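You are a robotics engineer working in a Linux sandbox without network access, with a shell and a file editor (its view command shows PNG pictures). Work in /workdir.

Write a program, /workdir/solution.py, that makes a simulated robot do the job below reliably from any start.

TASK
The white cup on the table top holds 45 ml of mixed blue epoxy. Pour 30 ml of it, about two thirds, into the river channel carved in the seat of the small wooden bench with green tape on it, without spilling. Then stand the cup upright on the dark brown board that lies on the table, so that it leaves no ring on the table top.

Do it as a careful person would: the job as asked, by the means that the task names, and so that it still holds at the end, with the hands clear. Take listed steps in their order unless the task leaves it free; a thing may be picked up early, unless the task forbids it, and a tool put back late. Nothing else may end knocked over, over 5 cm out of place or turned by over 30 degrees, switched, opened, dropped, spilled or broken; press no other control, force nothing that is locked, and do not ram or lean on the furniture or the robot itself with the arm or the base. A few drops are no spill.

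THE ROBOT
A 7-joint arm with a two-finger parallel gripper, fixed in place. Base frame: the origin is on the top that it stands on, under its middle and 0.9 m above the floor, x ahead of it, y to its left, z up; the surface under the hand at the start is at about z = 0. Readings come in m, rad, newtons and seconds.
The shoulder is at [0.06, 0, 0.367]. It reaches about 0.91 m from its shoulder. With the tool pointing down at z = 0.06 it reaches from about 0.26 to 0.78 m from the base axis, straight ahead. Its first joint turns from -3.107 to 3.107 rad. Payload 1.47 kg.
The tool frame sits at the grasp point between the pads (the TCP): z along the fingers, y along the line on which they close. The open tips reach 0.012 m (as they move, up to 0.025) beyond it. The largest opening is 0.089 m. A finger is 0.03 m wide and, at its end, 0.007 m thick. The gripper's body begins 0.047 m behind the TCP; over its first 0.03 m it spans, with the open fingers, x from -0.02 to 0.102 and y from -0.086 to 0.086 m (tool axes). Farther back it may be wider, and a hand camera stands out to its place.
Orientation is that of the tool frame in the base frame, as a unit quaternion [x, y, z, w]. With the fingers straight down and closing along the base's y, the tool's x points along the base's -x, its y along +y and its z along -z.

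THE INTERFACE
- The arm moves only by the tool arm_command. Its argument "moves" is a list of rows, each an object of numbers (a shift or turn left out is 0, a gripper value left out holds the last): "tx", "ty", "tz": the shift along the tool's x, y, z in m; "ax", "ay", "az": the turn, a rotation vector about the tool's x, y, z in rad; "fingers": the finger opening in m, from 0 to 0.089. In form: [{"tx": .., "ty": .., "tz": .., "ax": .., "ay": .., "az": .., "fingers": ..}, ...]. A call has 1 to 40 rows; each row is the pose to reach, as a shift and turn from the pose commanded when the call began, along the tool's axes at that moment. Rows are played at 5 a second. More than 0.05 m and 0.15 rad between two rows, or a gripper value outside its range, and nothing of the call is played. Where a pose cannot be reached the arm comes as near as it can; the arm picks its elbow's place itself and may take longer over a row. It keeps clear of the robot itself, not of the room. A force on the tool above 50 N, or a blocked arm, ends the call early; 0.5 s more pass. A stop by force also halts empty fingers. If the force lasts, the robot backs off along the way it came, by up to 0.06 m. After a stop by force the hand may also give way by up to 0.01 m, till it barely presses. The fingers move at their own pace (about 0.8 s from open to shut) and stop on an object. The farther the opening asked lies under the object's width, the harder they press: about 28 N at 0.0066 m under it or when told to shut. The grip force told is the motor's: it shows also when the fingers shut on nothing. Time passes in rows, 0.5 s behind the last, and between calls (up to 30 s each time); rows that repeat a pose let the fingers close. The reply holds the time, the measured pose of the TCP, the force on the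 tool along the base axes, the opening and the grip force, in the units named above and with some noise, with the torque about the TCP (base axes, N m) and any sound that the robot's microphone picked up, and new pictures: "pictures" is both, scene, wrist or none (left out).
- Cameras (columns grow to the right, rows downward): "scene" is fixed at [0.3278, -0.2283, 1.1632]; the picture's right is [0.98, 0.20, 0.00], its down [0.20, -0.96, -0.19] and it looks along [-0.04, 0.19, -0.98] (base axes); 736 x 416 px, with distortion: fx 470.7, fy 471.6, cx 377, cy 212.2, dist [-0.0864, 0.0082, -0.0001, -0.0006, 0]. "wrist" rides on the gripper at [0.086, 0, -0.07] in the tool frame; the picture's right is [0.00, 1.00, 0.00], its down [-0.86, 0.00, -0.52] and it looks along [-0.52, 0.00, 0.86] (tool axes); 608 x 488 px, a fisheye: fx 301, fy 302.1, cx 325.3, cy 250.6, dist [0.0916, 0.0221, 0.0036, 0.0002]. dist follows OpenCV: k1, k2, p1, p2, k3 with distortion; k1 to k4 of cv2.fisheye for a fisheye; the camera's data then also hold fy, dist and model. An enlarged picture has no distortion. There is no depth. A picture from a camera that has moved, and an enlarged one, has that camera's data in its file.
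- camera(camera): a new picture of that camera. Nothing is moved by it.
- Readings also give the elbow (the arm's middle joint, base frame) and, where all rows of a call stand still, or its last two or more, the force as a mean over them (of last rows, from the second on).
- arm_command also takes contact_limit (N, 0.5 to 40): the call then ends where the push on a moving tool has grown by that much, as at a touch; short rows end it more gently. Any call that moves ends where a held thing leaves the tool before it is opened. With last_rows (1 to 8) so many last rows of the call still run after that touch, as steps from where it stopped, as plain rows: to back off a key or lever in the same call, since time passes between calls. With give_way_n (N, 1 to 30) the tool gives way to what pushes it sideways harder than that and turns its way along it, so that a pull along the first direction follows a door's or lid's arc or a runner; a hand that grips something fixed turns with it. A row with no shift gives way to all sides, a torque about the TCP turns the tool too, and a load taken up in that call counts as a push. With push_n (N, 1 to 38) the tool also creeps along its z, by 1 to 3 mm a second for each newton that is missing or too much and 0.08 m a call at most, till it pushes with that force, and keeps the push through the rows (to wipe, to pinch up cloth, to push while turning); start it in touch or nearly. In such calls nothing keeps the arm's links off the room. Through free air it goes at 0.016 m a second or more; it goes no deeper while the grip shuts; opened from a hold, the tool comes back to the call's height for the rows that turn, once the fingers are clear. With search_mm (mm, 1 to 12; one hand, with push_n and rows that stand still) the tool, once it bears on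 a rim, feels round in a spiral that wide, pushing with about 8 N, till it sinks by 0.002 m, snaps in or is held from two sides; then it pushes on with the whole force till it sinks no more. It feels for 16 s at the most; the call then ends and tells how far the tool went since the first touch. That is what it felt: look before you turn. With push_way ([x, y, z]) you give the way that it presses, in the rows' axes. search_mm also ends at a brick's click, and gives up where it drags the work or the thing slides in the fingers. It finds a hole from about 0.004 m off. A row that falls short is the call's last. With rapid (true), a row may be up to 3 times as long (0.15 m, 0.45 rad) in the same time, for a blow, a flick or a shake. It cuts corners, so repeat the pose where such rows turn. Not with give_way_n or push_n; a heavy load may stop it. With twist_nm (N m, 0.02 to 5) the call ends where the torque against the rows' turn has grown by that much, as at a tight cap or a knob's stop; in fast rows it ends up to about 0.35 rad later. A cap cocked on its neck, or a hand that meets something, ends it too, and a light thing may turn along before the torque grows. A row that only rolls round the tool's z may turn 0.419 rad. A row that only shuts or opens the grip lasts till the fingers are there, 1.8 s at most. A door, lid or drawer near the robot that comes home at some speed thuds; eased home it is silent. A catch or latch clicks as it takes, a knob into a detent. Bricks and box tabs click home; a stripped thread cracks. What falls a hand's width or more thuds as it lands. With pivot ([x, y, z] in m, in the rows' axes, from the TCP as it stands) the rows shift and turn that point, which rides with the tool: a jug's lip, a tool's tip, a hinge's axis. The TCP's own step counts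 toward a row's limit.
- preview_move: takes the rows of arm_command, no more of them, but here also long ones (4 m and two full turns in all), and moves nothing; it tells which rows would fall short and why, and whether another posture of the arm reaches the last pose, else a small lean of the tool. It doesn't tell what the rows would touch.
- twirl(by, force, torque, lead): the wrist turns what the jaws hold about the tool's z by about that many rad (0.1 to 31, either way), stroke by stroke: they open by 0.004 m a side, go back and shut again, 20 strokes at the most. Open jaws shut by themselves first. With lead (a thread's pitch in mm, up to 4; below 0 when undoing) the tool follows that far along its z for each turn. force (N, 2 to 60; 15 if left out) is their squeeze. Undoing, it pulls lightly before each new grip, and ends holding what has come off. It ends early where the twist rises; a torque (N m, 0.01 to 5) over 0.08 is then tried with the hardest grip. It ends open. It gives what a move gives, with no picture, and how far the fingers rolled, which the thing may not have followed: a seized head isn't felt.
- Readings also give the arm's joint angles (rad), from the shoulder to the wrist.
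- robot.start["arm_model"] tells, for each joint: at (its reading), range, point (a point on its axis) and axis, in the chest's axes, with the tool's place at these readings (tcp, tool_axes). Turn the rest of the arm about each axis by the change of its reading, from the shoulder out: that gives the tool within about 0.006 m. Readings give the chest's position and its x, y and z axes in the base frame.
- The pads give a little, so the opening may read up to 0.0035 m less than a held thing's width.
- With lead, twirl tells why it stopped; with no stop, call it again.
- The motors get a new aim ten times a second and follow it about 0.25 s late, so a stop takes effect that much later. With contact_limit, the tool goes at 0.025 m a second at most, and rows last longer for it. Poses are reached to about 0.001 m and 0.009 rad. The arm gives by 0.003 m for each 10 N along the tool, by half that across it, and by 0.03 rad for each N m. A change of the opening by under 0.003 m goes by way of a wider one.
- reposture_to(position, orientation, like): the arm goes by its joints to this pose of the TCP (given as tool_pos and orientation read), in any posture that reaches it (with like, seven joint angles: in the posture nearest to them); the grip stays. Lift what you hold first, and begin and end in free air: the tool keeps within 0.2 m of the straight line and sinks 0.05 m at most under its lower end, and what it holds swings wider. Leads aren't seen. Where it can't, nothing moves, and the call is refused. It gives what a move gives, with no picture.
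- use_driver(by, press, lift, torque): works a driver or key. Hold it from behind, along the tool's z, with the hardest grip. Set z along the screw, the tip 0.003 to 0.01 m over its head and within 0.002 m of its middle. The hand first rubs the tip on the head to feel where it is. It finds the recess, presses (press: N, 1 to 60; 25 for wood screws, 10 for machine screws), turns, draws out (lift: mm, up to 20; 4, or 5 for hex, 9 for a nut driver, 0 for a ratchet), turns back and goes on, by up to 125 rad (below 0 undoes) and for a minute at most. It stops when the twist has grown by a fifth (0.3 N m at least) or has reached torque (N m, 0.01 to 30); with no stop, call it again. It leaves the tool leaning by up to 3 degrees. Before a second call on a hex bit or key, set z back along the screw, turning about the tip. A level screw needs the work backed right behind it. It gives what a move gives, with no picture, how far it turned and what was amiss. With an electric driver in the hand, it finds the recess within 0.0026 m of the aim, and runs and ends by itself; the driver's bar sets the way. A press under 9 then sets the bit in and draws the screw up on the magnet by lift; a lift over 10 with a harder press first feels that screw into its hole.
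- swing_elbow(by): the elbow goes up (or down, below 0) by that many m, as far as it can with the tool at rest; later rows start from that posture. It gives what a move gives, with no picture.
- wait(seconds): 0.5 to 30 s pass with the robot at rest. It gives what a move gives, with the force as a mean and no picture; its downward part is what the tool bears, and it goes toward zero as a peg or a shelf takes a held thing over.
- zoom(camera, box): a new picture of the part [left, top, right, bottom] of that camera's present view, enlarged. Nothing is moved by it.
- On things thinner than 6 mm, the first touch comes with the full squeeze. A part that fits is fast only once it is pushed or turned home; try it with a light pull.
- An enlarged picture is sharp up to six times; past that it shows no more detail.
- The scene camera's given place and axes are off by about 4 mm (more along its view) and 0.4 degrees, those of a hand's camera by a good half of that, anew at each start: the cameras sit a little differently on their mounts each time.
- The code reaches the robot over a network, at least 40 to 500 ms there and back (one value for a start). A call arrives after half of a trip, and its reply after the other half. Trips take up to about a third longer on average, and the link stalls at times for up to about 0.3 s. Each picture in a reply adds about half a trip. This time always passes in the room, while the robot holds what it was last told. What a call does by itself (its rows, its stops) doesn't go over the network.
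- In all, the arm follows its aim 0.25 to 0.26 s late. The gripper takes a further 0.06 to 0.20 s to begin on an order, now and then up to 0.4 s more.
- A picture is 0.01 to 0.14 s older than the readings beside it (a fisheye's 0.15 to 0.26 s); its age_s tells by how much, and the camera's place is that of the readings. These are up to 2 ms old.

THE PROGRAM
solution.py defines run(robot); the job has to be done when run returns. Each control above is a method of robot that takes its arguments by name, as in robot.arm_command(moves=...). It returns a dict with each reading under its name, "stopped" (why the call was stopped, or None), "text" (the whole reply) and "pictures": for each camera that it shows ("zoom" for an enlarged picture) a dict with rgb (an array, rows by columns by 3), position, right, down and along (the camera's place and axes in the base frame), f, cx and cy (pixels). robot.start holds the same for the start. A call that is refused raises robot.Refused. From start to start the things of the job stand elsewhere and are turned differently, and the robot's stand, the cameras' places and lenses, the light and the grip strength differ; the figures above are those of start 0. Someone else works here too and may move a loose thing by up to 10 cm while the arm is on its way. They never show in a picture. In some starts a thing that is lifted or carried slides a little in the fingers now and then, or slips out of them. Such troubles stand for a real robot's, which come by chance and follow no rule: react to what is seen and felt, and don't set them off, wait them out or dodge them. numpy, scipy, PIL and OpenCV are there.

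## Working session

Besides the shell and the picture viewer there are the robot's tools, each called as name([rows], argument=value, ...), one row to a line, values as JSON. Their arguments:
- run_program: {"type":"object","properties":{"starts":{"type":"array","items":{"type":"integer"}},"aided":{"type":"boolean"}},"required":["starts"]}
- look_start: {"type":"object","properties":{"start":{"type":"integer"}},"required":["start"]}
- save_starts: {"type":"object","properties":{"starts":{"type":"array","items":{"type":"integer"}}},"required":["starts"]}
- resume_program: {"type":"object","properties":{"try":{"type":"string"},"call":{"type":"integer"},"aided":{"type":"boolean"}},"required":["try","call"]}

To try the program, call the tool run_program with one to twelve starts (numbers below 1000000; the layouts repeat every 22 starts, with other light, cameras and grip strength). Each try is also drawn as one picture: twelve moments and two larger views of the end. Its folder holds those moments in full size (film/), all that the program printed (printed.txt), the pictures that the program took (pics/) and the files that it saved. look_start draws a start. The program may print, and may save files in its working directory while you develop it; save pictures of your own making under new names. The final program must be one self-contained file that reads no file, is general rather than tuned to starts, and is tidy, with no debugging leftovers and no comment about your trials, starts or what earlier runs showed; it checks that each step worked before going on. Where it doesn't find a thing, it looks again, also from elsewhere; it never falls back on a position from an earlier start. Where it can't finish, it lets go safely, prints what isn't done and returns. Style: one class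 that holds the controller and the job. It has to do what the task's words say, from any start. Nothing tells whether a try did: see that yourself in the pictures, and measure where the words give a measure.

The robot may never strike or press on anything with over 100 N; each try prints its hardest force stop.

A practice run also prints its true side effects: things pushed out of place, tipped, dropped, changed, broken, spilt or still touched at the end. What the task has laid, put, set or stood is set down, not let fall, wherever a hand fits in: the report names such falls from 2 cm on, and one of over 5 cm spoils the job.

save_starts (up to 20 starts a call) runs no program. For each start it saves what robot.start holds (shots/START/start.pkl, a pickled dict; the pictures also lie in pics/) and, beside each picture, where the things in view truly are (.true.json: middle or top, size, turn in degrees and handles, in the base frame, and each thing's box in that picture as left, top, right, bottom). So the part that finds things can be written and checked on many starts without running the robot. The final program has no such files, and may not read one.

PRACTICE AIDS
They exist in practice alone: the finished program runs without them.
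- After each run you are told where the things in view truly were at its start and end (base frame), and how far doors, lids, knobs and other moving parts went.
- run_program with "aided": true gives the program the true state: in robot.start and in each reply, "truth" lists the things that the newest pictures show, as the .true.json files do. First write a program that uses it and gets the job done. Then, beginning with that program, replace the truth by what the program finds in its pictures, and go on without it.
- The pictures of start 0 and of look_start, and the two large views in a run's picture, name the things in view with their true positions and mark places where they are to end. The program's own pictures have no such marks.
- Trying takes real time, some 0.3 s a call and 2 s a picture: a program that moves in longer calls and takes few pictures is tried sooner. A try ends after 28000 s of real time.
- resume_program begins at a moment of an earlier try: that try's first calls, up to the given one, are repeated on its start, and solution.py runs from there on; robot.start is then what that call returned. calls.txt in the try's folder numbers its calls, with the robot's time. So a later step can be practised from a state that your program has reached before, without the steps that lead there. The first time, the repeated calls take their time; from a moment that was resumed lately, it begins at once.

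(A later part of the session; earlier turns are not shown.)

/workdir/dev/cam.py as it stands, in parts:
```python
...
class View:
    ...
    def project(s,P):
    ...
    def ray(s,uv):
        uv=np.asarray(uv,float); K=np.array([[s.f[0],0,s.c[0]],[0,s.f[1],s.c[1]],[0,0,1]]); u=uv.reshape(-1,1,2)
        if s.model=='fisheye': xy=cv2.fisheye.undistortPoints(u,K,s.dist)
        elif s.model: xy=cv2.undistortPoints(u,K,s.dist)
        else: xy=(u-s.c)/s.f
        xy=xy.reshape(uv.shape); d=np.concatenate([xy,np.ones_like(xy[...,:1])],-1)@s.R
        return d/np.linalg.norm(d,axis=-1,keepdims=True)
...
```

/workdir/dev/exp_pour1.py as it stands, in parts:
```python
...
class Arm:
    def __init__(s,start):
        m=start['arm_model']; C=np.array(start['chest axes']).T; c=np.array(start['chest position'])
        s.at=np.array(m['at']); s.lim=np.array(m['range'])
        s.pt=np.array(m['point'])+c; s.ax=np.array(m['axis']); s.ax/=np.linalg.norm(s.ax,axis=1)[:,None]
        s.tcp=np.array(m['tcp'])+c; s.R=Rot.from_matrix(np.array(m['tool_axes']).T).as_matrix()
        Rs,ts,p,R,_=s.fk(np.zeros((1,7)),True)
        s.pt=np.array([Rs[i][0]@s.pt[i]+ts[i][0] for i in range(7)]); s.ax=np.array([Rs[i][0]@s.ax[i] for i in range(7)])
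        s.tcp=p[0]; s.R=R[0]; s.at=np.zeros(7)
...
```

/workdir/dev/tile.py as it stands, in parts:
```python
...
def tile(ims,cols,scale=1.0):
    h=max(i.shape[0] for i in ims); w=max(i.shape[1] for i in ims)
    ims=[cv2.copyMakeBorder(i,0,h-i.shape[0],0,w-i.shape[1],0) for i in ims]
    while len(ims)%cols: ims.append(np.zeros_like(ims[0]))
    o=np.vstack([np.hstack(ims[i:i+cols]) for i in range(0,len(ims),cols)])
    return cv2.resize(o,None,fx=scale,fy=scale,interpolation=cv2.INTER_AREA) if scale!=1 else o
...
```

View /workdir/out/a.png

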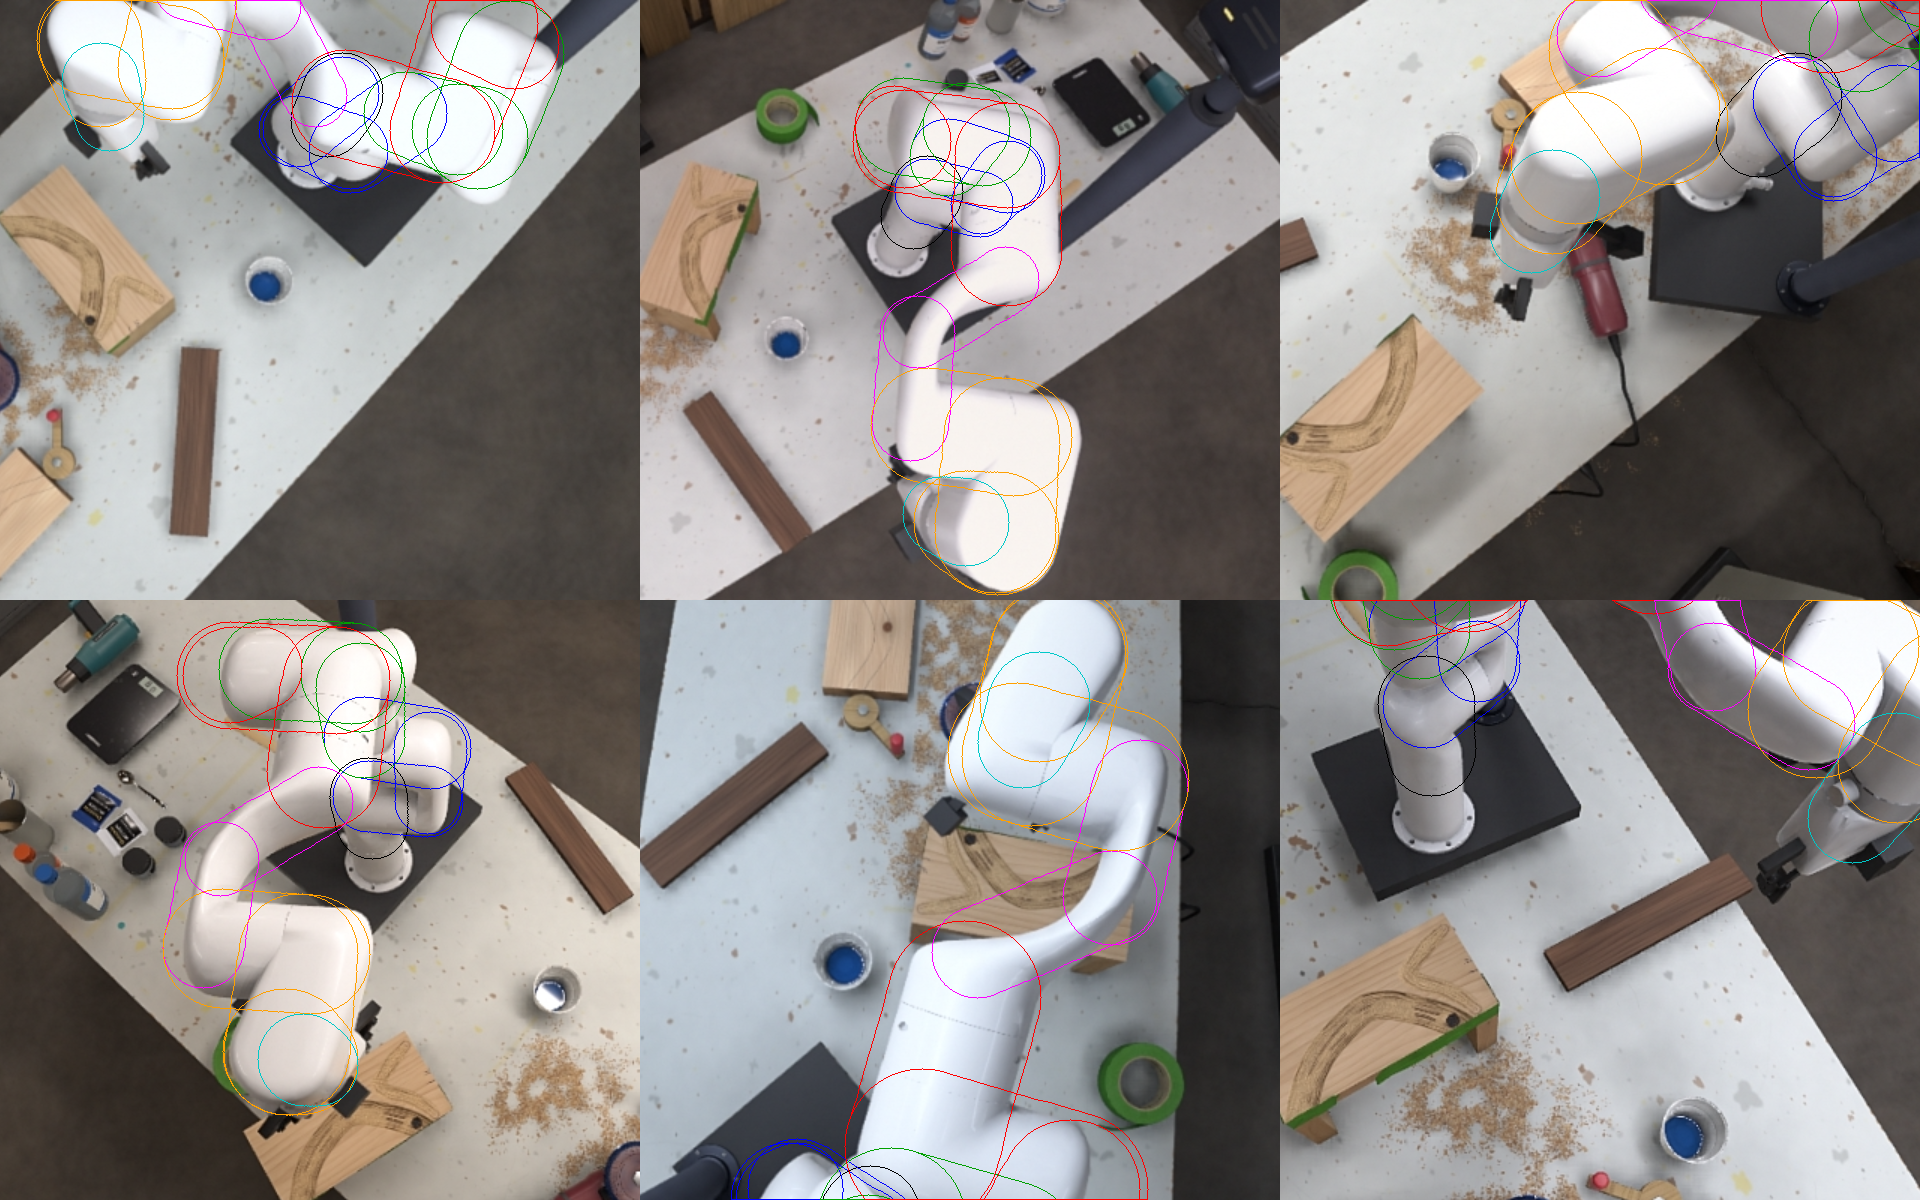

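```bash
cd /workdir; cat > dev/t5.py <<'E'
import pickle,sys; sys.path.insert(0,'dev')
from cam import *; from tile import tile
np.set_printoptions(precision=3,suppress=True)
V=lambda s:View(pickle.load(open(f'shots/{s}/start.pkl','rb'))['pictures']['scene'])
def tri(obs):
    A=np.zeros((3,3));b=np.zeros(3)
    for s,uv in obs:
        v=V(s); d=v.ray(np.array([uv],float))[0]; M=np.eye(3)-np.outer(d,d); A+=M; b+=M@v.pos
    return np.linalg.solve(A,b)
print('pole foot',tri([(17,(1186-736,938-832)),(6,(655,192)),(23,(1246-736,970-832)),(10,(232,1128-832))]))
ims=[]
for s in (17,19,22,5,7,1):
    v=V(s); im=v.rgb[:,:,::-1].copy()
    for z in (0,.05):
        P=np.array([[-.2,-.1,z],[.15,-.1,z],[.15,.2,z],[-.2,.2,z]])
        cv2.polylines(im,[v.project(P).astype(np.int32)],True,(0,255,0) if z else (0,0,255))
    cv2.polylines(im,[v.project(np.array([[-.1,.2,z] for z in np.linspace(.05,.8,9)])).astype(np.int32)],False,(255,255,0))
    ims.append(im)
cv2.imwrite('out/a.png',tile(ims,2))
Z=np.array([.002,.015,.02,.06,.091,.095]);R=np.array([.0262,.029,.0297,.036,.041,.0425])
z=np.arange(.002,.095,.0001)+.00005; r=np.interp(z,Z,R)
for h in (.008,.009,.02,.0205): print(h,(np.pi*r[z<h]**2).sum()*1e2)
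for t in range(56,84,2):
    a=np.radians(t); x=np.clip((R[-1]-(.095-z)/np.tan(a))/r,-1,1)
    print(t,round((r*r*(np.arccos(x)-x*np.sqrt(1-x*x))).sum()*1e2,1),end='; ')
E
python3 dev/t5.py
```

```text
pole foot [-0.107  0.169  0.09 ]
0.008 13.587798693515888
0.009 15.980950336877337
0.02 44.669330212255566
0.0205 46.05859105507613
56 99.2; 58 87.1; 60 75.5; 62 64.4; 64 53.9; 66 44.1; 68 34.9; 70 26.6; 72 19.0; 74 12.4; 76 6.8; 78 2.5; 80 0.1; 82 0.0; 
```

View /workdir/out/a.png

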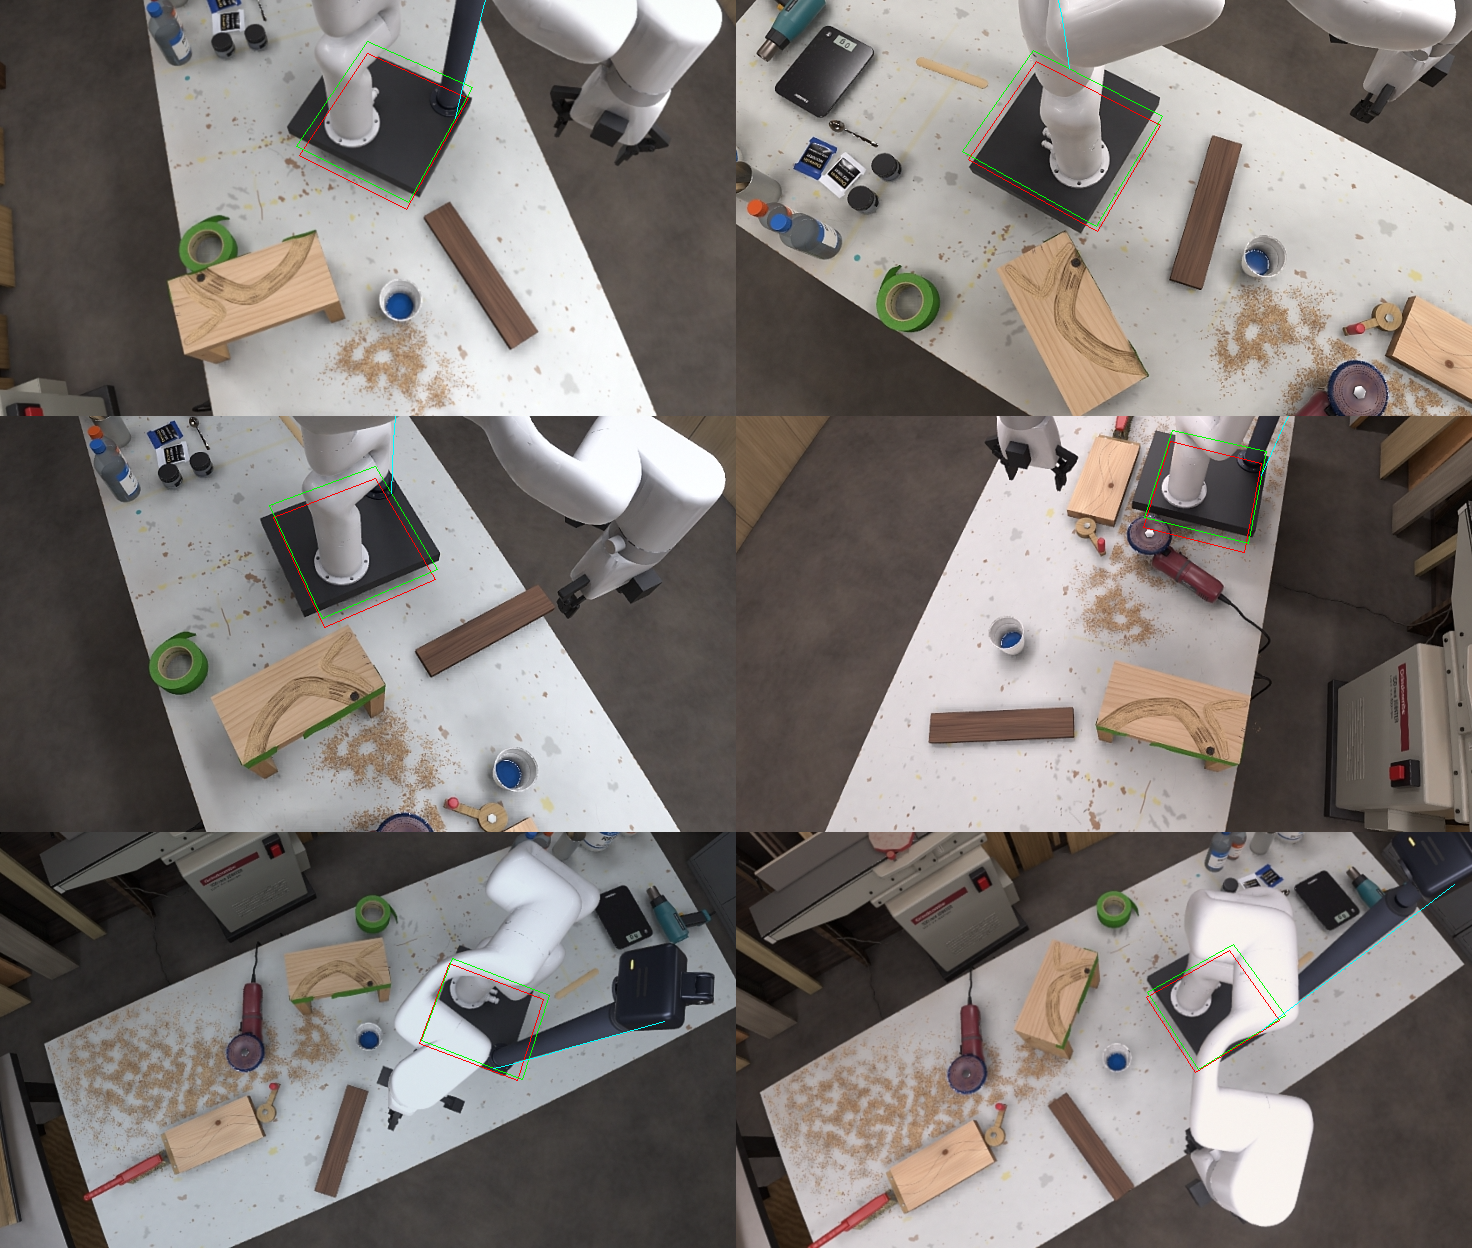

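```bash
cd /workdir; mkdir -p src; cat > src/a_head.py <<'E'
"""Pour 30 ml of epoxy into the bench's river channel, then stand the cup on the dark board."""

import cv2
import numpy as np
from scipy import ndimage
from scipy.optimize import least_squares, minimize
from scipy.spatial.transform import Rotation

# Lengths are in m, angles in rad and volumes in ml. A place on the table is (x, y, yaw).
UP = np.array([0.0, 0.0, 1.0])
DEG = np.pi / 180

# The cup. Its frame has the origin under the middle of its foot and z along its axis.
CUP_HEIGHT, RIM_RADIUS, FOOT_RADIUS = 0.094, 0.0436, 0.028
INNER_HEIGHTS = (0.002, 0.015, 0.02, 0.06, 0.091, 0.095)
INNER_RADII = (0.0262, 0.029, 0.0297, 0.036, 0.041, 0.0425)
FULL_ML, POUR_ML = 45.0, 30.0

# The bench and the board. Their frames have the origin in the middle and x along the length.
SEAT_HALF, SEAT_HEIGHT = np.array([0.148, 0.072]), 0.2
CHANNEL = np.array([(-0.126, -0.071), (-0.104, -0.041), (-0.076, -0.019), (-0.041, -0.003),
                    (-0.002, 0.007), (0.029, -0.004), (0.054, -0.028), (0.074, -0.051),
                    (0.089, -0.071)])
CHANNEL_HALF, CHANNEL_DEPTH = 0.018, 0.0095
BOARD_HALF, BOARD_HEIGHT = np.array([0.177, 0.0365]), 0.019

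# The grip: the pads' upper edges meet the cup's wall well below the rim, which would crack.
GRIP_HEIGHT = 0.071
GRIP_IN_TOOL = np.array([0.015, 0.0, 0.007])
OPEN = 0.089
STANDOFF = 0.075
CARRY_HEIGHT = 0.255
LAST_TILT = 77 * DEG

# The robot as rows of balls: (joint, from, to, radius), from the shoulder with all joints at zero.
LINKS = (
    (0, (0, 0, -0.22), (0, 0, 0), 0.06),
    (1, (0, 0.085, 0), (0, 0.085, 0.12), 0.05),
    (2, (0, 0, 0.13), (0.0525, 0, 0.293), 0.055),
    (2, (0.0525, -0.07, 0.293), (0.0525, -0.07, 0.293), 0.055),
    (3, (-0.025, -0.07, 0.37), (-0.025, -0.07, 0.37), 0.05),
    (3, (-0.025, 0, 0.37), (-0.025, 0, 0.48), 0.05),
    (4, (-0.025, -0.04, 0.53), (-0.025, -0.065, 0.58), 0.036),
    (5, (-0.025, -0.055, 0.6355), (-0.025, 0.012, 0.6355), 0.048),
    (5, (-0.063, 0, 0.63), (-0.063, 0, 0.63), 0.05),
    (5, (-0.101, 0, 0.625), (-0.101, 0, 0.72), 0.049),
)
# The hand as balls in the tool frame: (x, y, z, radius).
HAND = np.array([(0, 0, -0.08, 0.04), (0, 0, -0.12, 0.044), (0.086, 0, -0.075, 0.027),
                 (0.06, 0, -0.11, 0.025)]
                + [(0, side * y, z, r) for side in (-1, 1) for y, z, r in
                   ((0.046, 0.002, 0.017), (0.054, -0.025, 0.02), (0.066, -0.052, 0.022),
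                    (0.05, -0.08, 0.022))])
CUP_BALLS = np.array([(0, 0, 0.034, 0.034), (0, 0, 0.066, 0.04)]
                     + [(r * np.cos(a), r * np.sin(a), z, 0.002)
                        for r, z in ((FOOT_RADIUS, 0.002), (RIM_RADIUS, CUP_HEIGHT))
                        for a in np.arange(8) * np.pi / 4])
# The robot's own stand: a plate (middle, half sizes, top) and a mast with a box on top.
PLATE = ((-0.012, 0.04, 0.0), (0.14, 0.172), 0.1)
MAST = (-0.107, 0.169)
E
cat > src/b_geom.py <<'E'


# ---------------------------------------------------------------- geometry

def wrap(angle):
    return (angle + np.pi) % (2 * np.pi) - np.pi


def heading(angle):
    """Level unit vectors at these angles from x."""
    angle = np.asarray(angle, float)
    return np.stack([np.cos(angle), np.sin(angle), np.zeros_like(angle)], -1)


def turn(vectors):
    """Rotation matrices of an array of rotation vectors."""
    vectors = np.asarray(vectors, float)
    return Rotation.from_rotvec(vectors.reshape(-1, 3)).as_matrix().reshape(*vectors.shape, 3)


def about_z(angle):
    return turn(np.asarray(angle, float)[..., None] * UP)


def rotate(matrices, vectors):
    return (matrices @ np.asarray(vectors)[..., None])[..., 0]


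def on_thing(place, local, height):
    """Base frame points of points (x, y) in the frame of a thing at this place."""
    c, s = np.cos(place[2]), np.sin(place[2])
    x, y = np.asarray(local)[..., 0], np.asarray(local)[..., 1]
    return np.stack([place[0] + c * x - s * y, place[1] + s * x + c * y, height + 0 * x], -1)


def box_distance(points, place, half, top):
    """Signed distance from a box that stands on the table."""
    c, s = np.cos(place[2]), np.sin(place[2])
    dx, dy = points[..., 0] - place[0], points[..., 1] - place[1]
    out = np.stack([abs(c * dx + s * dy) - half[0], abs(c * dy - s * dx) - half[1],
                    points[..., 2] - top])
    return np.sqrt((np.maximum(out, 0) ** 2).sum(0)) + np.minimum(out.max(0), 0)


def post_distance(points, middle, radius, bottom, top):
    """Signed distance from an upright cylinder."""
    side = np.hypot(points[..., 0] - middle[0], points[..., 1] - middle[1]) - radius
    end = np.maximum(points[..., 2] - top, bottom - points[..., 2])
    return np.hypot(np.maximum(side, 0), np.maximum(end, 0)) + np.minimum(np.maximum(side, end), 0)


def grid(half, step):
    """Points (x, y) that cover a rectangle about the origin, as rows by columns by 2."""
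    x, y = (np.arange(-round(h / step), round(h / step) + 1) * step for h in half)
    return np.stack(np.meshgrid(x, y), -1)


def along_channel(share):
    """Point and direction of the channel's middle line, at a share of its length."""
    run = np.r_[0, np.cumsum(np.linalg.norm(np.diff(CHANNEL, axis=0), axis=1))]

    def point(s):
        return np.stack([np.interp(s, run / run[-1], column) for column in CHANNEL.T], -1)

    way = point(share + 0.04) - point(share - 0.04)
    return point(share), np.arctan2(way[..., 1], way[..., 0])


def channel_distance(local):
    """Distance of points of the seat from the channel's middle line."""
    line = along_channel(np.linspace(0, 1, 120))[0]
    nearest = np.full(local.shape[:-1], np.inf)
    for point in line:
        nearest = np.minimum(nearest, np.linalg.norm(local - point, axis=-1))
    return nearest


def shortfall(value, enough):
    """0 where a margin is enough, rising to 1 where it is nil."""
    return np.maximum(1 - value / enough, 0) ** 2


# ---------------------------------------------------------------- the arm's kinematics

def link_frames(arm, joints):
    """For rows of joint angles: each link's rotation and shift, and the joints' axes and points."""
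    rotation = np.broadcast_to(np.eye(3), (len(joints), 3, 3))
    shift = np.zeros((len(joints), 3))
    frames, axes, points = [], [], []
    for axis, point, angle in zip(arm["axes"], arm["points"], joints.T):
        axes.append(rotation @ axis)
        points.append(rotation @ point + shift)
        cross = np.cross(np.eye(3), axis)
        angle = angle[:, None, None]
        rotation = rotation @ (np.eye(3) + np.sin(angle) * cross
                               + (1 - np.cos(angle)) * (cross @ cross))
        shift = points[-1] - rotation @ point
        frames.append((rotation, shift))
    return frames, np.stack(axes, 1), np.stack(points, 1)


def read_arm(start):
    """The arm's axes, tool and balls with all joints at zero, in the base frame."""
    model = start["arm_model"]
    axes = np.array(model["axis"])
    chest = np.array(start["chest position"])
    arm = {"axes": axes / np.linalg.norm(axes, axis=1, keepdims=True),
           "points": np.array(model["point"]) + chest}
    frames, axes, points = link_frames(arm, -np.array([model["at"]]))
    rotation, shift = frames[-1][0][0], frames[-1][1][0]
    tool = Rotation.from_matrix(np.array(model["tool_axes"]).T).as_matrix()
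    balls = np.array([(joint, *(points[0, 0] + middle), radius) for joint, a, b, radius in LINKS
                      for middle in np.linspace(a, b, 1 + int(np.ceil(
                          np.linalg.norm(np.subtract(a, b)) / 0.055)))])
    return {"axes": axes[0], "points": points[0], "limits": np.array(model["range"]),
            "tcp": rotation @ (model["tcp"] + chest) + shift, "tool": rotation @ tool,
            "owner": balls[:, 0].astype(int), "balls": balls[:, 1:]}


def tool_pose(arm, joints):
    rotation, shift = link_frames(arm, joints)[0][-1]
    return rotation @ arm["tcp"] + shift, rotation @ arm["tool"]


def step_toward(arm, joints, position, orientation, damping=1e-5):
    """The least joint motion toward tool poses, as the arm makes it, and the error before it."""
    frames, axes, points = link_frames(arm, joints)
    rotation, shift = frames[-1]
    tcp = rotation @ arm["tcp"] + shift
    off = orientation @ (rotation @ arm["tool"]).transpose(0, 2, 1)
    twist = np.stack([off[:, 2, 1] - off[:, 1, 2], off[:, 0, 2] - off[:, 2, 0],
                      off[:, 1, 0] - off[:, 0, 1]], 1) / 2
    angle = np.arctan2(np.linalg.norm(twist, axis=1), (np.trace(off, axis1=1, axis2=2) - 1) / 2)
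    twist *= (angle / np.maximum(np.sin(angle), 1e-9))[:, None]
    error = np.concatenate([position - tcp, twist], 1)
    effect = np.concatenate([np.cross(axes, tcp[:, None] - points), axes], 2)
    normal = effect.transpose(0, 2, 1) @ effect + damping * np.eye(6)
    motion = (effect @ np.linalg.solve(normal, error[..., None]))[..., 0]
    return np.clip(motion, -0.4, 0.4), np.linalg.norm(error[:, :3], axis=1) + 0.15 * angle


def body_balls(arm, joints, hand):
    """Middles of the links' balls, then of the hand's, for rows of joint angles; and the radii."""
    frames = link_frames(arm, joints)[0]
    in_zero = np.vstack([arm["balls"][:, :3], arm["tcp"] + hand[:, :3] @ arm["tool"].T])
    owner = np.r_[arm["owner"], np.full(len(hand), 6)]
    middles = [in_zero[owner == joint] @ rotation.transpose(0, 2, 1) + shift[:, None]
               for joint, (rotation, shift) in enumerate(frames)]
    return np.concatenate(middles, 1), np.r_[arm["balls"][:, 3], hand[:, 3]]


# ---------------------------------------------------------------- poses of the cup and the tool
# A hold is the tool's (position, orientation) in the cup's frame. A path is (positions,
# orientations), with one row for each candidate and one column for each step.

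def hold_at(pitch):
    """The hold with the fingers pointing this far below level and the camera above the cup."""
    c, s = np.cos(pitch), np.sin(pitch)
    orientation = np.array([[s, 0, c], [0, -1, 0], [c, 0, -s]])
    return GRIP_HEIGHT * UP - orientation @ GRIP_IN_TOOL, orientation


def tool_for(hold, foot, attitude):
    return foot + attitude @ hold[0], attitude @ hold[1]


def hand_with_cup(hold):
    in_tool = (CUP_BALLS[:, :3] - hold[0]) @ hold[1]
    return np.vstack([HAND, np.column_stack([in_tool, CUP_BALLS[:, 3]])])


def join(*paths):
    return tuple(np.concatenate(parts, 1) for parts in zip(*paths))


def backward(path):
    return path[0][:, ::-1], path[1][:, ::-1]


def lift_path(hold, foot, facing, heights):
    """The upright cup, at each of these heights over its foot's place."""
    feet = foot[:, None] * (1, 1, 0) + np.asarray(heights)[:, None] * UP
    return tool_for(hold, feet, about_z(facing[:, None] + 0 * feet[..., 0]))


def leave_path(hold, foot, facing):
    """The open hand, from round the standing cup, back along its fingers and then up."""
    position, orientation = tool_for(hold, foot, about_z(facing))
    back = position[:, None] - orientation[:, None, :, 2] * np.linspace(0, STANDOFF, 3)[:, None]
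    rise = np.linspace(0, 1, 6)[1:, None] * (CARRY_HEIGHT + 0.1 - back[:, -1:, 2:]) * UP
    positions = np.concatenate([back, back[:, -1:] + rise], 1)
    return positions, np.repeat(orientation[:, None], positions.shape[1], 1)


def carry_path(hold, shoulder, foot, facing, to_foot, to_facing, steps=14):
    """The upright cup, on an arc round the robot from one place to each of some others."""
    share = np.linspace(0, 1, steps + 1)[1:]

    def polar(point):
        x, y = point[..., 0] - shoulder[0], point[..., 1] - shoulder[1]
        return np.hypot(x, y), np.arctan2(y, x)

    def blend(a, b):
        return a + (b - a)[:, None] * share

    (radius, bearing), (to_radius, to_bearing) = polar(foot), polar(to_foot)
    bearings = blend(bearing, to_bearing)
    across = wrap(facing - bearing)
    facings = bearings + blend(across, across + wrap(to_facing - to_bearing - across))
    feet = (shoulder * (1, 1, 0) + blend(radius, to_radius)[..., None] * heading(bearings)
            + blend(foot[2], to_foot[:, 2])[..., None] * UP)
    return tool_for(hold, feet, about_z(facings))


def tilt_path(hold, target, way, facing, tilts):
    """The cup tipped toward `way` by each tilt, its lip over the target and as low as is safe."""
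    tilts = np.asarray(tilts, float)
    attitude = (turn(heading(way + np.pi / 2)[:, None] * tilts[:, None])
                @ about_z(facing)[:, None])
    lip = RIM_RADIUS * heading(way - facing) + CUP_HEIGHT * UP
    balls = np.vstack([np.column_stack([hold[0] + HAND[:, :3] @ hold[1].T, HAND[:, 3]]), CUP_BALLS])
    lowest = (attitude[..., 2, :] @ balls[:, :3].T - balls[:, 3]).min(-1)
    gap = np.interp(tilts, (0, 50 * DEG), (CARRY_HEIGHT - SEAT_HEIGHT, 0.018))
    foot = target[:, None] - rotate(attitude, lip[:, None])
    foot[..., 2] = SEAT_HEIGHT + gap - lowest
    return tool_for(hold, foot, attitude)
E
cat > src/e_plan.py <<'E'

    # ------------------------------------------------------------ planning

    def posture_cost(self, joints, hand, cup_place=None):
        """How tight these postures are against limits and things; infinite where they touch."""
        middles, radii = body_balls(self.arm, joints, hand)
        owner = np.r_[self.arm["owner"], np.full(len(hand), 6)]
        moving, link, far = owner > 0, (owner > 0) & (owner < 6), (owner > 3)

        def gap(distance, part):
            return (distance(middles[:, part]) - radii[part]).min(1)

        def apart(first, second):
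            offsets = middles[:, first, None] - middles[:, None, second]
            return (np.linalg.norm(offsets, axis=-1) - radii[first, None] - radii[second]).min((1, 2))

        def things(points):
            distance = np.full(points.shape[:-1], 1.0)
            if self.bench is not None:
                distance = box_distance(points, self.bench, SEAT_HALF + 0.003, SEAT_HEIGHT + 0.003)
            return distance

        def stand(points):
            return np.minimum.reduce([box_distance(points, *PLATE),
                                      post_distance(points, MAST, 0.03, 0, 0.8),
                                      post_distance(points, MAST, 0.08, 0.78, 0.95)])

        def clutter(points):
            cells = np.moveaxis((points - ROOM_CORNER) / ROOM_CELL, -1, 0)
            return ndimage.map_coordinates(self.clutter, cells, order=1, mode="nearest")

        links = np.minimum(gap(things, link), gap(lambda p: p[..., 2] - BOARD_HEIGHT, link))
        if cup_place is not None:
            links = np.minimum(links, gap(
                lambda p: post_distance(p, cup_place, RIM_RADIUS, 0, CUP_HEIGHT + BOARD_HEIGHT), link))
        fingers = gap(things, owner == 6)
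        bare = (owner == 6) & (np.arange(len(owner)) < len(self.arm["owner"]) + len(HAND))
        itself = np.minimum.reduce([gap(stand, moving), apart(far, owner < 2),
                                    apart(bare, (owner > 1) & (owner < 5))])
        limit = np.minimum(joints - self.arm["limits"][:, 0], self.arm["limits"][:, 1] - joints).min(1)
        bend = joints[:, 3] - STRAIGHT_ELBOW
        loose = gap(clutter, link | bare)
        cost = (4 * shortfall(links, 0.07) + 2 * shortfall(fingers, 0.035)
                + 2 * shortfall(itself, 0.04) + 1.5 * shortfall(limit, 0.35) + shortfall(bend, 0.6)
                + shortfall(loose, 0.03))
        free = (links > 0.012) & (fingers > 0.008) & (itself > 0) & (limit > 0.04) & (bend > 0.08)
        return np.where(free, cost, np.inf)

    def follow(self, joints, path, hand, cup_place=None):
        """Play candidate paths on the arm's model. Gives the last postures and each path's cost."""
        count, steps = path[0].shape[:2]
        joints = np.array(np.broadcast_to(joints, (count, 7)))
        worst, travel = np.zeros(count), np.zeros(count)
        for step in range(steps):
            alive = np.flatnonzero(np.isfinite(worst))
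            if not len(alive):
                break
            moved = joints[alive]
            for _ in range(3):
                motion, error = step_toward(self.arm, moved, path[0][alive, step], path[1][alive, step])
                moved = moved + motion
            stride = abs(moved - joints[alive]).max(1)
            cost = self.posture_cost(moved, hand, cup_place) + 4 * np.maximum(stride - 0.35, 0)
            worst[alive] = np.maximum(worst[alive], np.where(error < 0.002, cost, np.inf))
            travel[alive] += stride
            joints[alive] = moved
        return joints, worst + 0.05 * travel

    def grasp_options(self):
        """Ways to take the cup, best first: pitch, facing, postures above it and after the lift."""
        shoulder = self.arm["points"][0]
        foot = np.r_[self.cup, 0.0]
        bearing = np.arctan2(*(foot - shoulder)[1::-1])
        seeds = np.array([(bearing - swing / 2, 0.5, swing, 1.8, roll, flex, 0)
                          for swing in (-1, 0, 1)
                          for roll, flex in ((0, -0.3), (-1.6, 0.9), (1.6, 0.9), (-1.3, -0.8),
                                             (1.3, -0.8), (0, 1.5))])
        facing = np.repeat(bearing + np.arange(-180, 180, 15) * DEG, len(seeds))
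        feet = np.tile(foot, (len(facing), 1))
        options = []
        for pitch in (45 * DEG, 37 * DEG, 28 * DEG):
            hold = hold_at(pitch)
            leave = leave_path(hold, feet, facing)
            joints = np.tile(seeds, (len(facing) // len(seeds), 1))
            for _ in range(40):
                motion, error = step_toward(self.arm, joints, leave[0][:, 0], leave[1][:, 0], 1e-3)
                joints = wrap(joints + motion)
            good = np.flatnonzero(error < 0.001)
            above, going = self.follow(joints[good], (leave[0][good], leave[1][good]), HAND, foot)
            lift = lift_path(hold, feet[good], facing[good], np.linspace(0, CARRY_HEIGHT, 6))
            lifted, lifting = self.follow(joints[good], lift, hand_with_cup(hold))
            costs = going + 0.5 * lifting + 0.3 * (45 * DEG - pitch)
            options += [{"cost": cost, "pitch": pitch, "facing": face, "above": a, "lifted": b}
                        for cost, face, a, b in zip(costs, facing[good], above, lifted)
                        if np.isfinite(cost)]
        distinct = []
        for option in sorted(options, key=lambda option: option["cost"]):
            if all(abs(option["lifted"] - other["lifted"]).max() > 0.35
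                   or option["pitch"] != other["pitch"] for other in distinct):
                distinct.append(option)
        return distinct

    def pour_options(self, joints, hold, foot, facing, coarse=False):
        """Ways to pour from this carrying pose, best first."""
        shares = (0.2, 0.35, 0.52, 0.7) if coarse else (0.14, 0.2, 0.28, 0.36, 0.44, 0.52, 0.62, 0.72, 0.8)
        share, way, side = (a.ravel() for a in np.meshgrid(
            shares, np.arange(0, 360, 30 if coarse else 15) * DEG,
            np.arange(-90, 91, 30 if coarse else 22.5) * DEG))
        local, run = along_channel(share)
        target = on_thing(self.bench, local, SEAT_HEIGHT)
        way = way + self.bench[2] + run
        tilt = tilt_path(hold, target, way, way - side, np.linspace(0, LAST_TILT, 8))
        wrists = tilt[0] - WRIST_LENGTH * tilt[1][..., 2] - self.arm["points"][0]
        near = np.flatnonzero(np.linalg.norm(wrists, axis=-1).max(1) < WRIST_REACH)
        share, way, side, run, target = (a[near] for a in (share, way, side, run, target))
        over = target - RIM_RADIUS * heading(way) + (CARRY_HEIGHT - SEAT_HEIGHT) * UP
        hand = hand_with_cup(hold)
        carry = carry_path(hold, self.arm["points"][0], foot, facing, over, way - side)
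        upright, carrying = self.follow(joints, carry, hand)
        good = np.flatnonzero(np.isfinite(carrying))
        costs = np.full(len(near), np.inf)
        costs[good] = carrying[good] + self.follow(
            upright[good], (tilt[0][near[good]], tilt[1][near[good]]), hand)[1]
        costs += (0.5 * (side / (90 * DEG)) ** 2 + 3 * (share - 0.48) ** 2
                  + 0.25 * np.sin(way - self.bench[2] - run) ** 2)
        return [{"cost": costs[i], "share": share[i], "way": way[i], "facing": way[i] - side[i],
                 "foot": over[i], "upright": upright[i]}
                for i in np.argsort(costs)[:12] if np.isfinite(costs[i])]

    def place_options(self, joints, hold, foot, facing, coarse=False):
        """Ways to stand the cup on the board from this carrying pose, best first."""
        along, to_facing = (a.ravel() for a in np.meshgrid(
            np.linspace(-0.13, 0.13, 5 if coarse else 11), np.arange(0, 360, 15) * DEG))
        spot = on_thing(self.board, np.stack([along, 0 * along], -1), BOARD_HEIGHT)
        over = spot + (CARRY_HEIGHT - BOARD_HEIGHT) * UP
        down = join(carry_path(hold, self.arm["points"][0], foot, facing, over, to_facing),
                    lift_path(hold, spot, to_facing, np.linspace(CARRY_HEIGHT, BOARD_HEIGHT - 0.004, 7)))
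        standing, costs = self.follow(joints, down, hand_with_cup(hold))
        good = np.flatnonzero(np.isfinite(costs))
        costs[good] += 0.5 * self.follow(
            standing[good], leave_path(hold, spot[good], to_facing[good]), HAND)[1]
        costs += 30 * along ** 2
        return [{"cost": costs[i], "along": along[i], "facing": to_facing[i], "foot": over[i]}
                for i in np.argsort(costs)[:12] if np.isfinite(costs[i])]

    def plan_grasps(self):
        """Grasps from which the pour and the setting down can follow, best first."""
        plans = []
        for rank, grasp in enumerate(self.grasp_options()[:24]):
            best = min((plan["total"] for plan in plans), default=np.inf)
            if rank >= 3 and best < grasp["cost"] + 2.5 or rank >= 8 and plans:
                break
            hold = hold_at(grasp["pitch"])
            pours = self.pour_options(grasp["lifted"], hold, np.r_[self.cup, CARRY_HEIGHT],
                                      grasp["facing"], coarse=True)
            for pour in pours[:2]:
                places = self.place_options(pour["upright"], hold, pour["foot"], pour["facing"], coarse=True)
                if places:
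                    plans.append({**grasp, "total": grasp["cost"] + pour["cost"] + places[0]["cost"],
                                  "pour": pour, "place": places[0]})
                    break
        return sorted(plans, key=lambda plan: plan["total"])
E
cat >> src/a_head.py <<'E'
STRAIGHT_ELBOW, WRIST_LENGTH, WRIST_REACH = 0.4, 0.247, 0.72

# The space over the table in which other things may lie, as a grid of cells.
ROOM_CORNER, ROOM_CELL, ROOM_SHAPE = np.array([-0.4, -1.0, 0.005]), 0.0125, (124, 161, 20)
E
cat > dev/t6.py <<'E'
import pickle,sys,json,time
src=open('src/a_head.py').read()+open('src/b_geom.py').read()+'\nclass J:\n    pass\n'+open('src/e_plan.py').read()
exec(src)
np.set_printoptions(precision=2,suppress=True,linewidth=200)
for s in [int(a) for a in sys.argv[1:]] or range(22):
    d=pickle.load(open(f'shots/{s}/start.pkl','rb'))
    T={x['name']:x for f in ('scene','wrist') for x in json.load(open(f'shots/{s}/pics/000_{f}.true.json'))['things']}
    j=J(); j.arm=read_arm(d); j.cup=np.array(T['mixing cup']['centre'][:2])
    j.bench=np.r_[T['model bench']['centre'][:2],T['model bench']['yaw']*DEG]
    j.board=np.r_[T['walnut offcut']['centre'][:2],(T['walnut offcut']['yaw']+90)*DEG]
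    j.clutter=np.ones(ROOM_SHAPE)
    t=time.time(); P=j.plan_grasps(); t=time.time()-t
    if not P: print(s,'NONE',len(j.grasp_options())); continue
    p=P[0]; b=np.arctan2(j.cup[1],j.cup[0]-.06)
    print(s,f"{t:.1f}s n={len(P)} tot {p['total']:.2f} | grasp {p['cost']:.2f} pitch {p['pitch']/DEG:.0f} rel {wrap(p['facing']-b)/DEG:.0f}",p['lifted'],f"| pour {p['pour']['cost']:.2f} sh {p['pour']['share']} side {(p['pour']['way']-p['pour']['facing'])/DEG:.0f} | place {p['place']['cost']:.2f} {p['place']['along']:.2f}",flush=True)
E
python3 dev/t6.py
```

```text
0 6.5s n=3 tot 1.14 | grasp 0.11 pitch 45 rel 90 [ 0.18  0.6  -0.39  1.39  0.93  1.59 -2.15] | pour 0.83 sh 0.52 side 0 | place 0.20 0.00
1 5.7s n=3 tot 0.90 | grasp 0.11 pitch 45 rel -165 [-1.66 -0.99  1.5   1.91  0.41  1.97  2.24] | pour 0.73 sh 0.52 side 0 | place 0.05 0.00
2 4.4s n=3 tot 0.98 | grasp 0.10 pitch 45 rel 90 [-1.79  1.32  1.62  1.56 -0.57  1.37 -1.29] | pour 0.81 sh 0.52 side 30 | place 0.07 0.00
3 5.8s n=3 tot 0.94 | grasp 0.12 pitch 45 rel -165 [-1.16 -0.92  1.4   2.12  0.35  1.91  2.28] | pour 0.76 sh 0.52 side 0 | place 0.06 0.00
4 3.0s n=3 tot 1.56 | grasp 0.11 pitch 45 rel 75 [-1.18  0.98  1.32  1.62 -0.19  1.02 -1.34] | pour 1.27 sh 0.2 side 60 | place 0.19 -0.07
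5 4.5s n=3 tot 0.95 | grasp 0.10 pitch 45 rel 75 [-1.71  1.35  1.61  1.51 -0.68  1.19 -1.06] | pour 0.79 sh 0.52 side 30 | place 0.06 0.00
6 5.1s n=3 tot 1.04 | grasp 0.11 pitch 45 rel 120 [-1.31  1.28  1.68  1.75 -0.48  1.7  -1.62] | pour 0.82 sh 0.2 side 0 | place 0.12 0.00
7 5.1s n=3 tot 1.05 | grasp 0.13 pitch 45 rel -120 [ 1.67  0.13 -0.53  2.02 -0.43  1.64  2.52] | pour 0.79 sh 0.7 side 0 | place 0.14 0.00
8 4.8s n=3 tot 1.07 | grasp 0.11 pitch 45 rel 75 [-1.58  0.97  1.33  1.65 -0.18  1.01 -1.34] | pour 0.91 sh 0.52 side 30 | place 0.06 0.00
9 4.8s n=3 tot 1.02 | grasp 0.11 pitch 45 rel 90 [-0.35  0.42 -0.37  1.66  0.86  1.52 -2.21] | pour 0.85 sh 0.52 side 30 | place 0.05 0.00
10 5.7s n=3 tot 0.92 | grasp 0.10 pitch 45 rel -105 [ 1.23  1.26 -1.57  1.48  0.47  1.56  1.52] | pour 0.73 sh 0.52 side 0 | place 0.08 0.00
11 4.6s n=3 tot 0.96 | grasp 0.11 pitch 45 rel 45 [-1.37  1.28  1.43  1.27 -0.84  0.83 -0.6 ] | pour 0.78 sh 0.52 side 0 | place 0.06 0.00
12 5.7s n=3 tot 1.22 | grasp 0.11 pitch 45 rel -105 [ 0.08  1.26 -1.57  1.48  0.47  1.56  1.52] | pour 1.06 sh 0.2 side -30 | place 0.05 0.00
13 5.2s n=3 tot 1.03 | grasp 0.12 pitch 45 rel 165 [ 2.13 -0.92 -1.4   2.12 -0.35  1.91 -2.28] | pour 0.81 sh 0.52 side 0 | place 0.10 0.00
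14 6.0s n=3 tot 1.01 | grasp 0.11 pitch 45 rel -135 [-1.89 -0.76  1.89  1.67  0.1   1.74  2.18] | pour 0.78 sh 0.52 side 0 | place 0.12 0.00
15 4.4s n=3 tot 1.45 | grasp 0.10 pitch 45 rel 105 [-1.88  1.31  1.67  1.74 -0.52  1.53 -1.45] | pour 1.27 sh 0.2 side 60 | place 0.07 0.00
16 4.2s n=3 tot 1.03 | grasp 0.13 pitch 45 rel -105 [ 1.94 -0.06 -0.48  2.21 -0.59  1.57  2.47] | pour 0.79 sh 0.52 side 30 | place 0.11 0.00
17 6.0s n=3 tot 0.98 | grasp 0.12 pitch 45 rel -105 [ 1.68  0.22 -0.61  1.94 -0.51  1.5   2.3 ] | pour 0.76 sh 0.52 side 0 | place 0.09 0.00
18 4.2s n=3 tot 1.73 | grasp 0.11 pitch 45 rel 60 [-1.61  1.19  1.43  1.48 -0.58  0.91 -0.93] | pour 0.84 sh 0.2 side 0 | place 0.79 0.13
19 7.3s n=3 tot 0.96 | grasp 0.11 pitch 45 rel -135 [ 1.17  1.26 -1.63  1.5   0.51  1.92  1.82] | pour 0.76 sh 0.52 side 0 | place 0.09 0.00
20 3.3s n=3 tot 1.34 | grasp 0.17 pitch 28 rel 30 [ 0.28  1.33 -1.4   1.23  2.36  1.2  -1.45] | pour 1.09 sh 0.35 side 60 | place 0.08 0.00
21 4.2s n=3 tot 1.22 | grasp 0.11 pitch 45 rel 90 [-0.06  0.5  -0.56  1.58  0.95  1.59 -2.23] | pour 1.03 sh 0.52 side 30 | place 0.08 0.00
```

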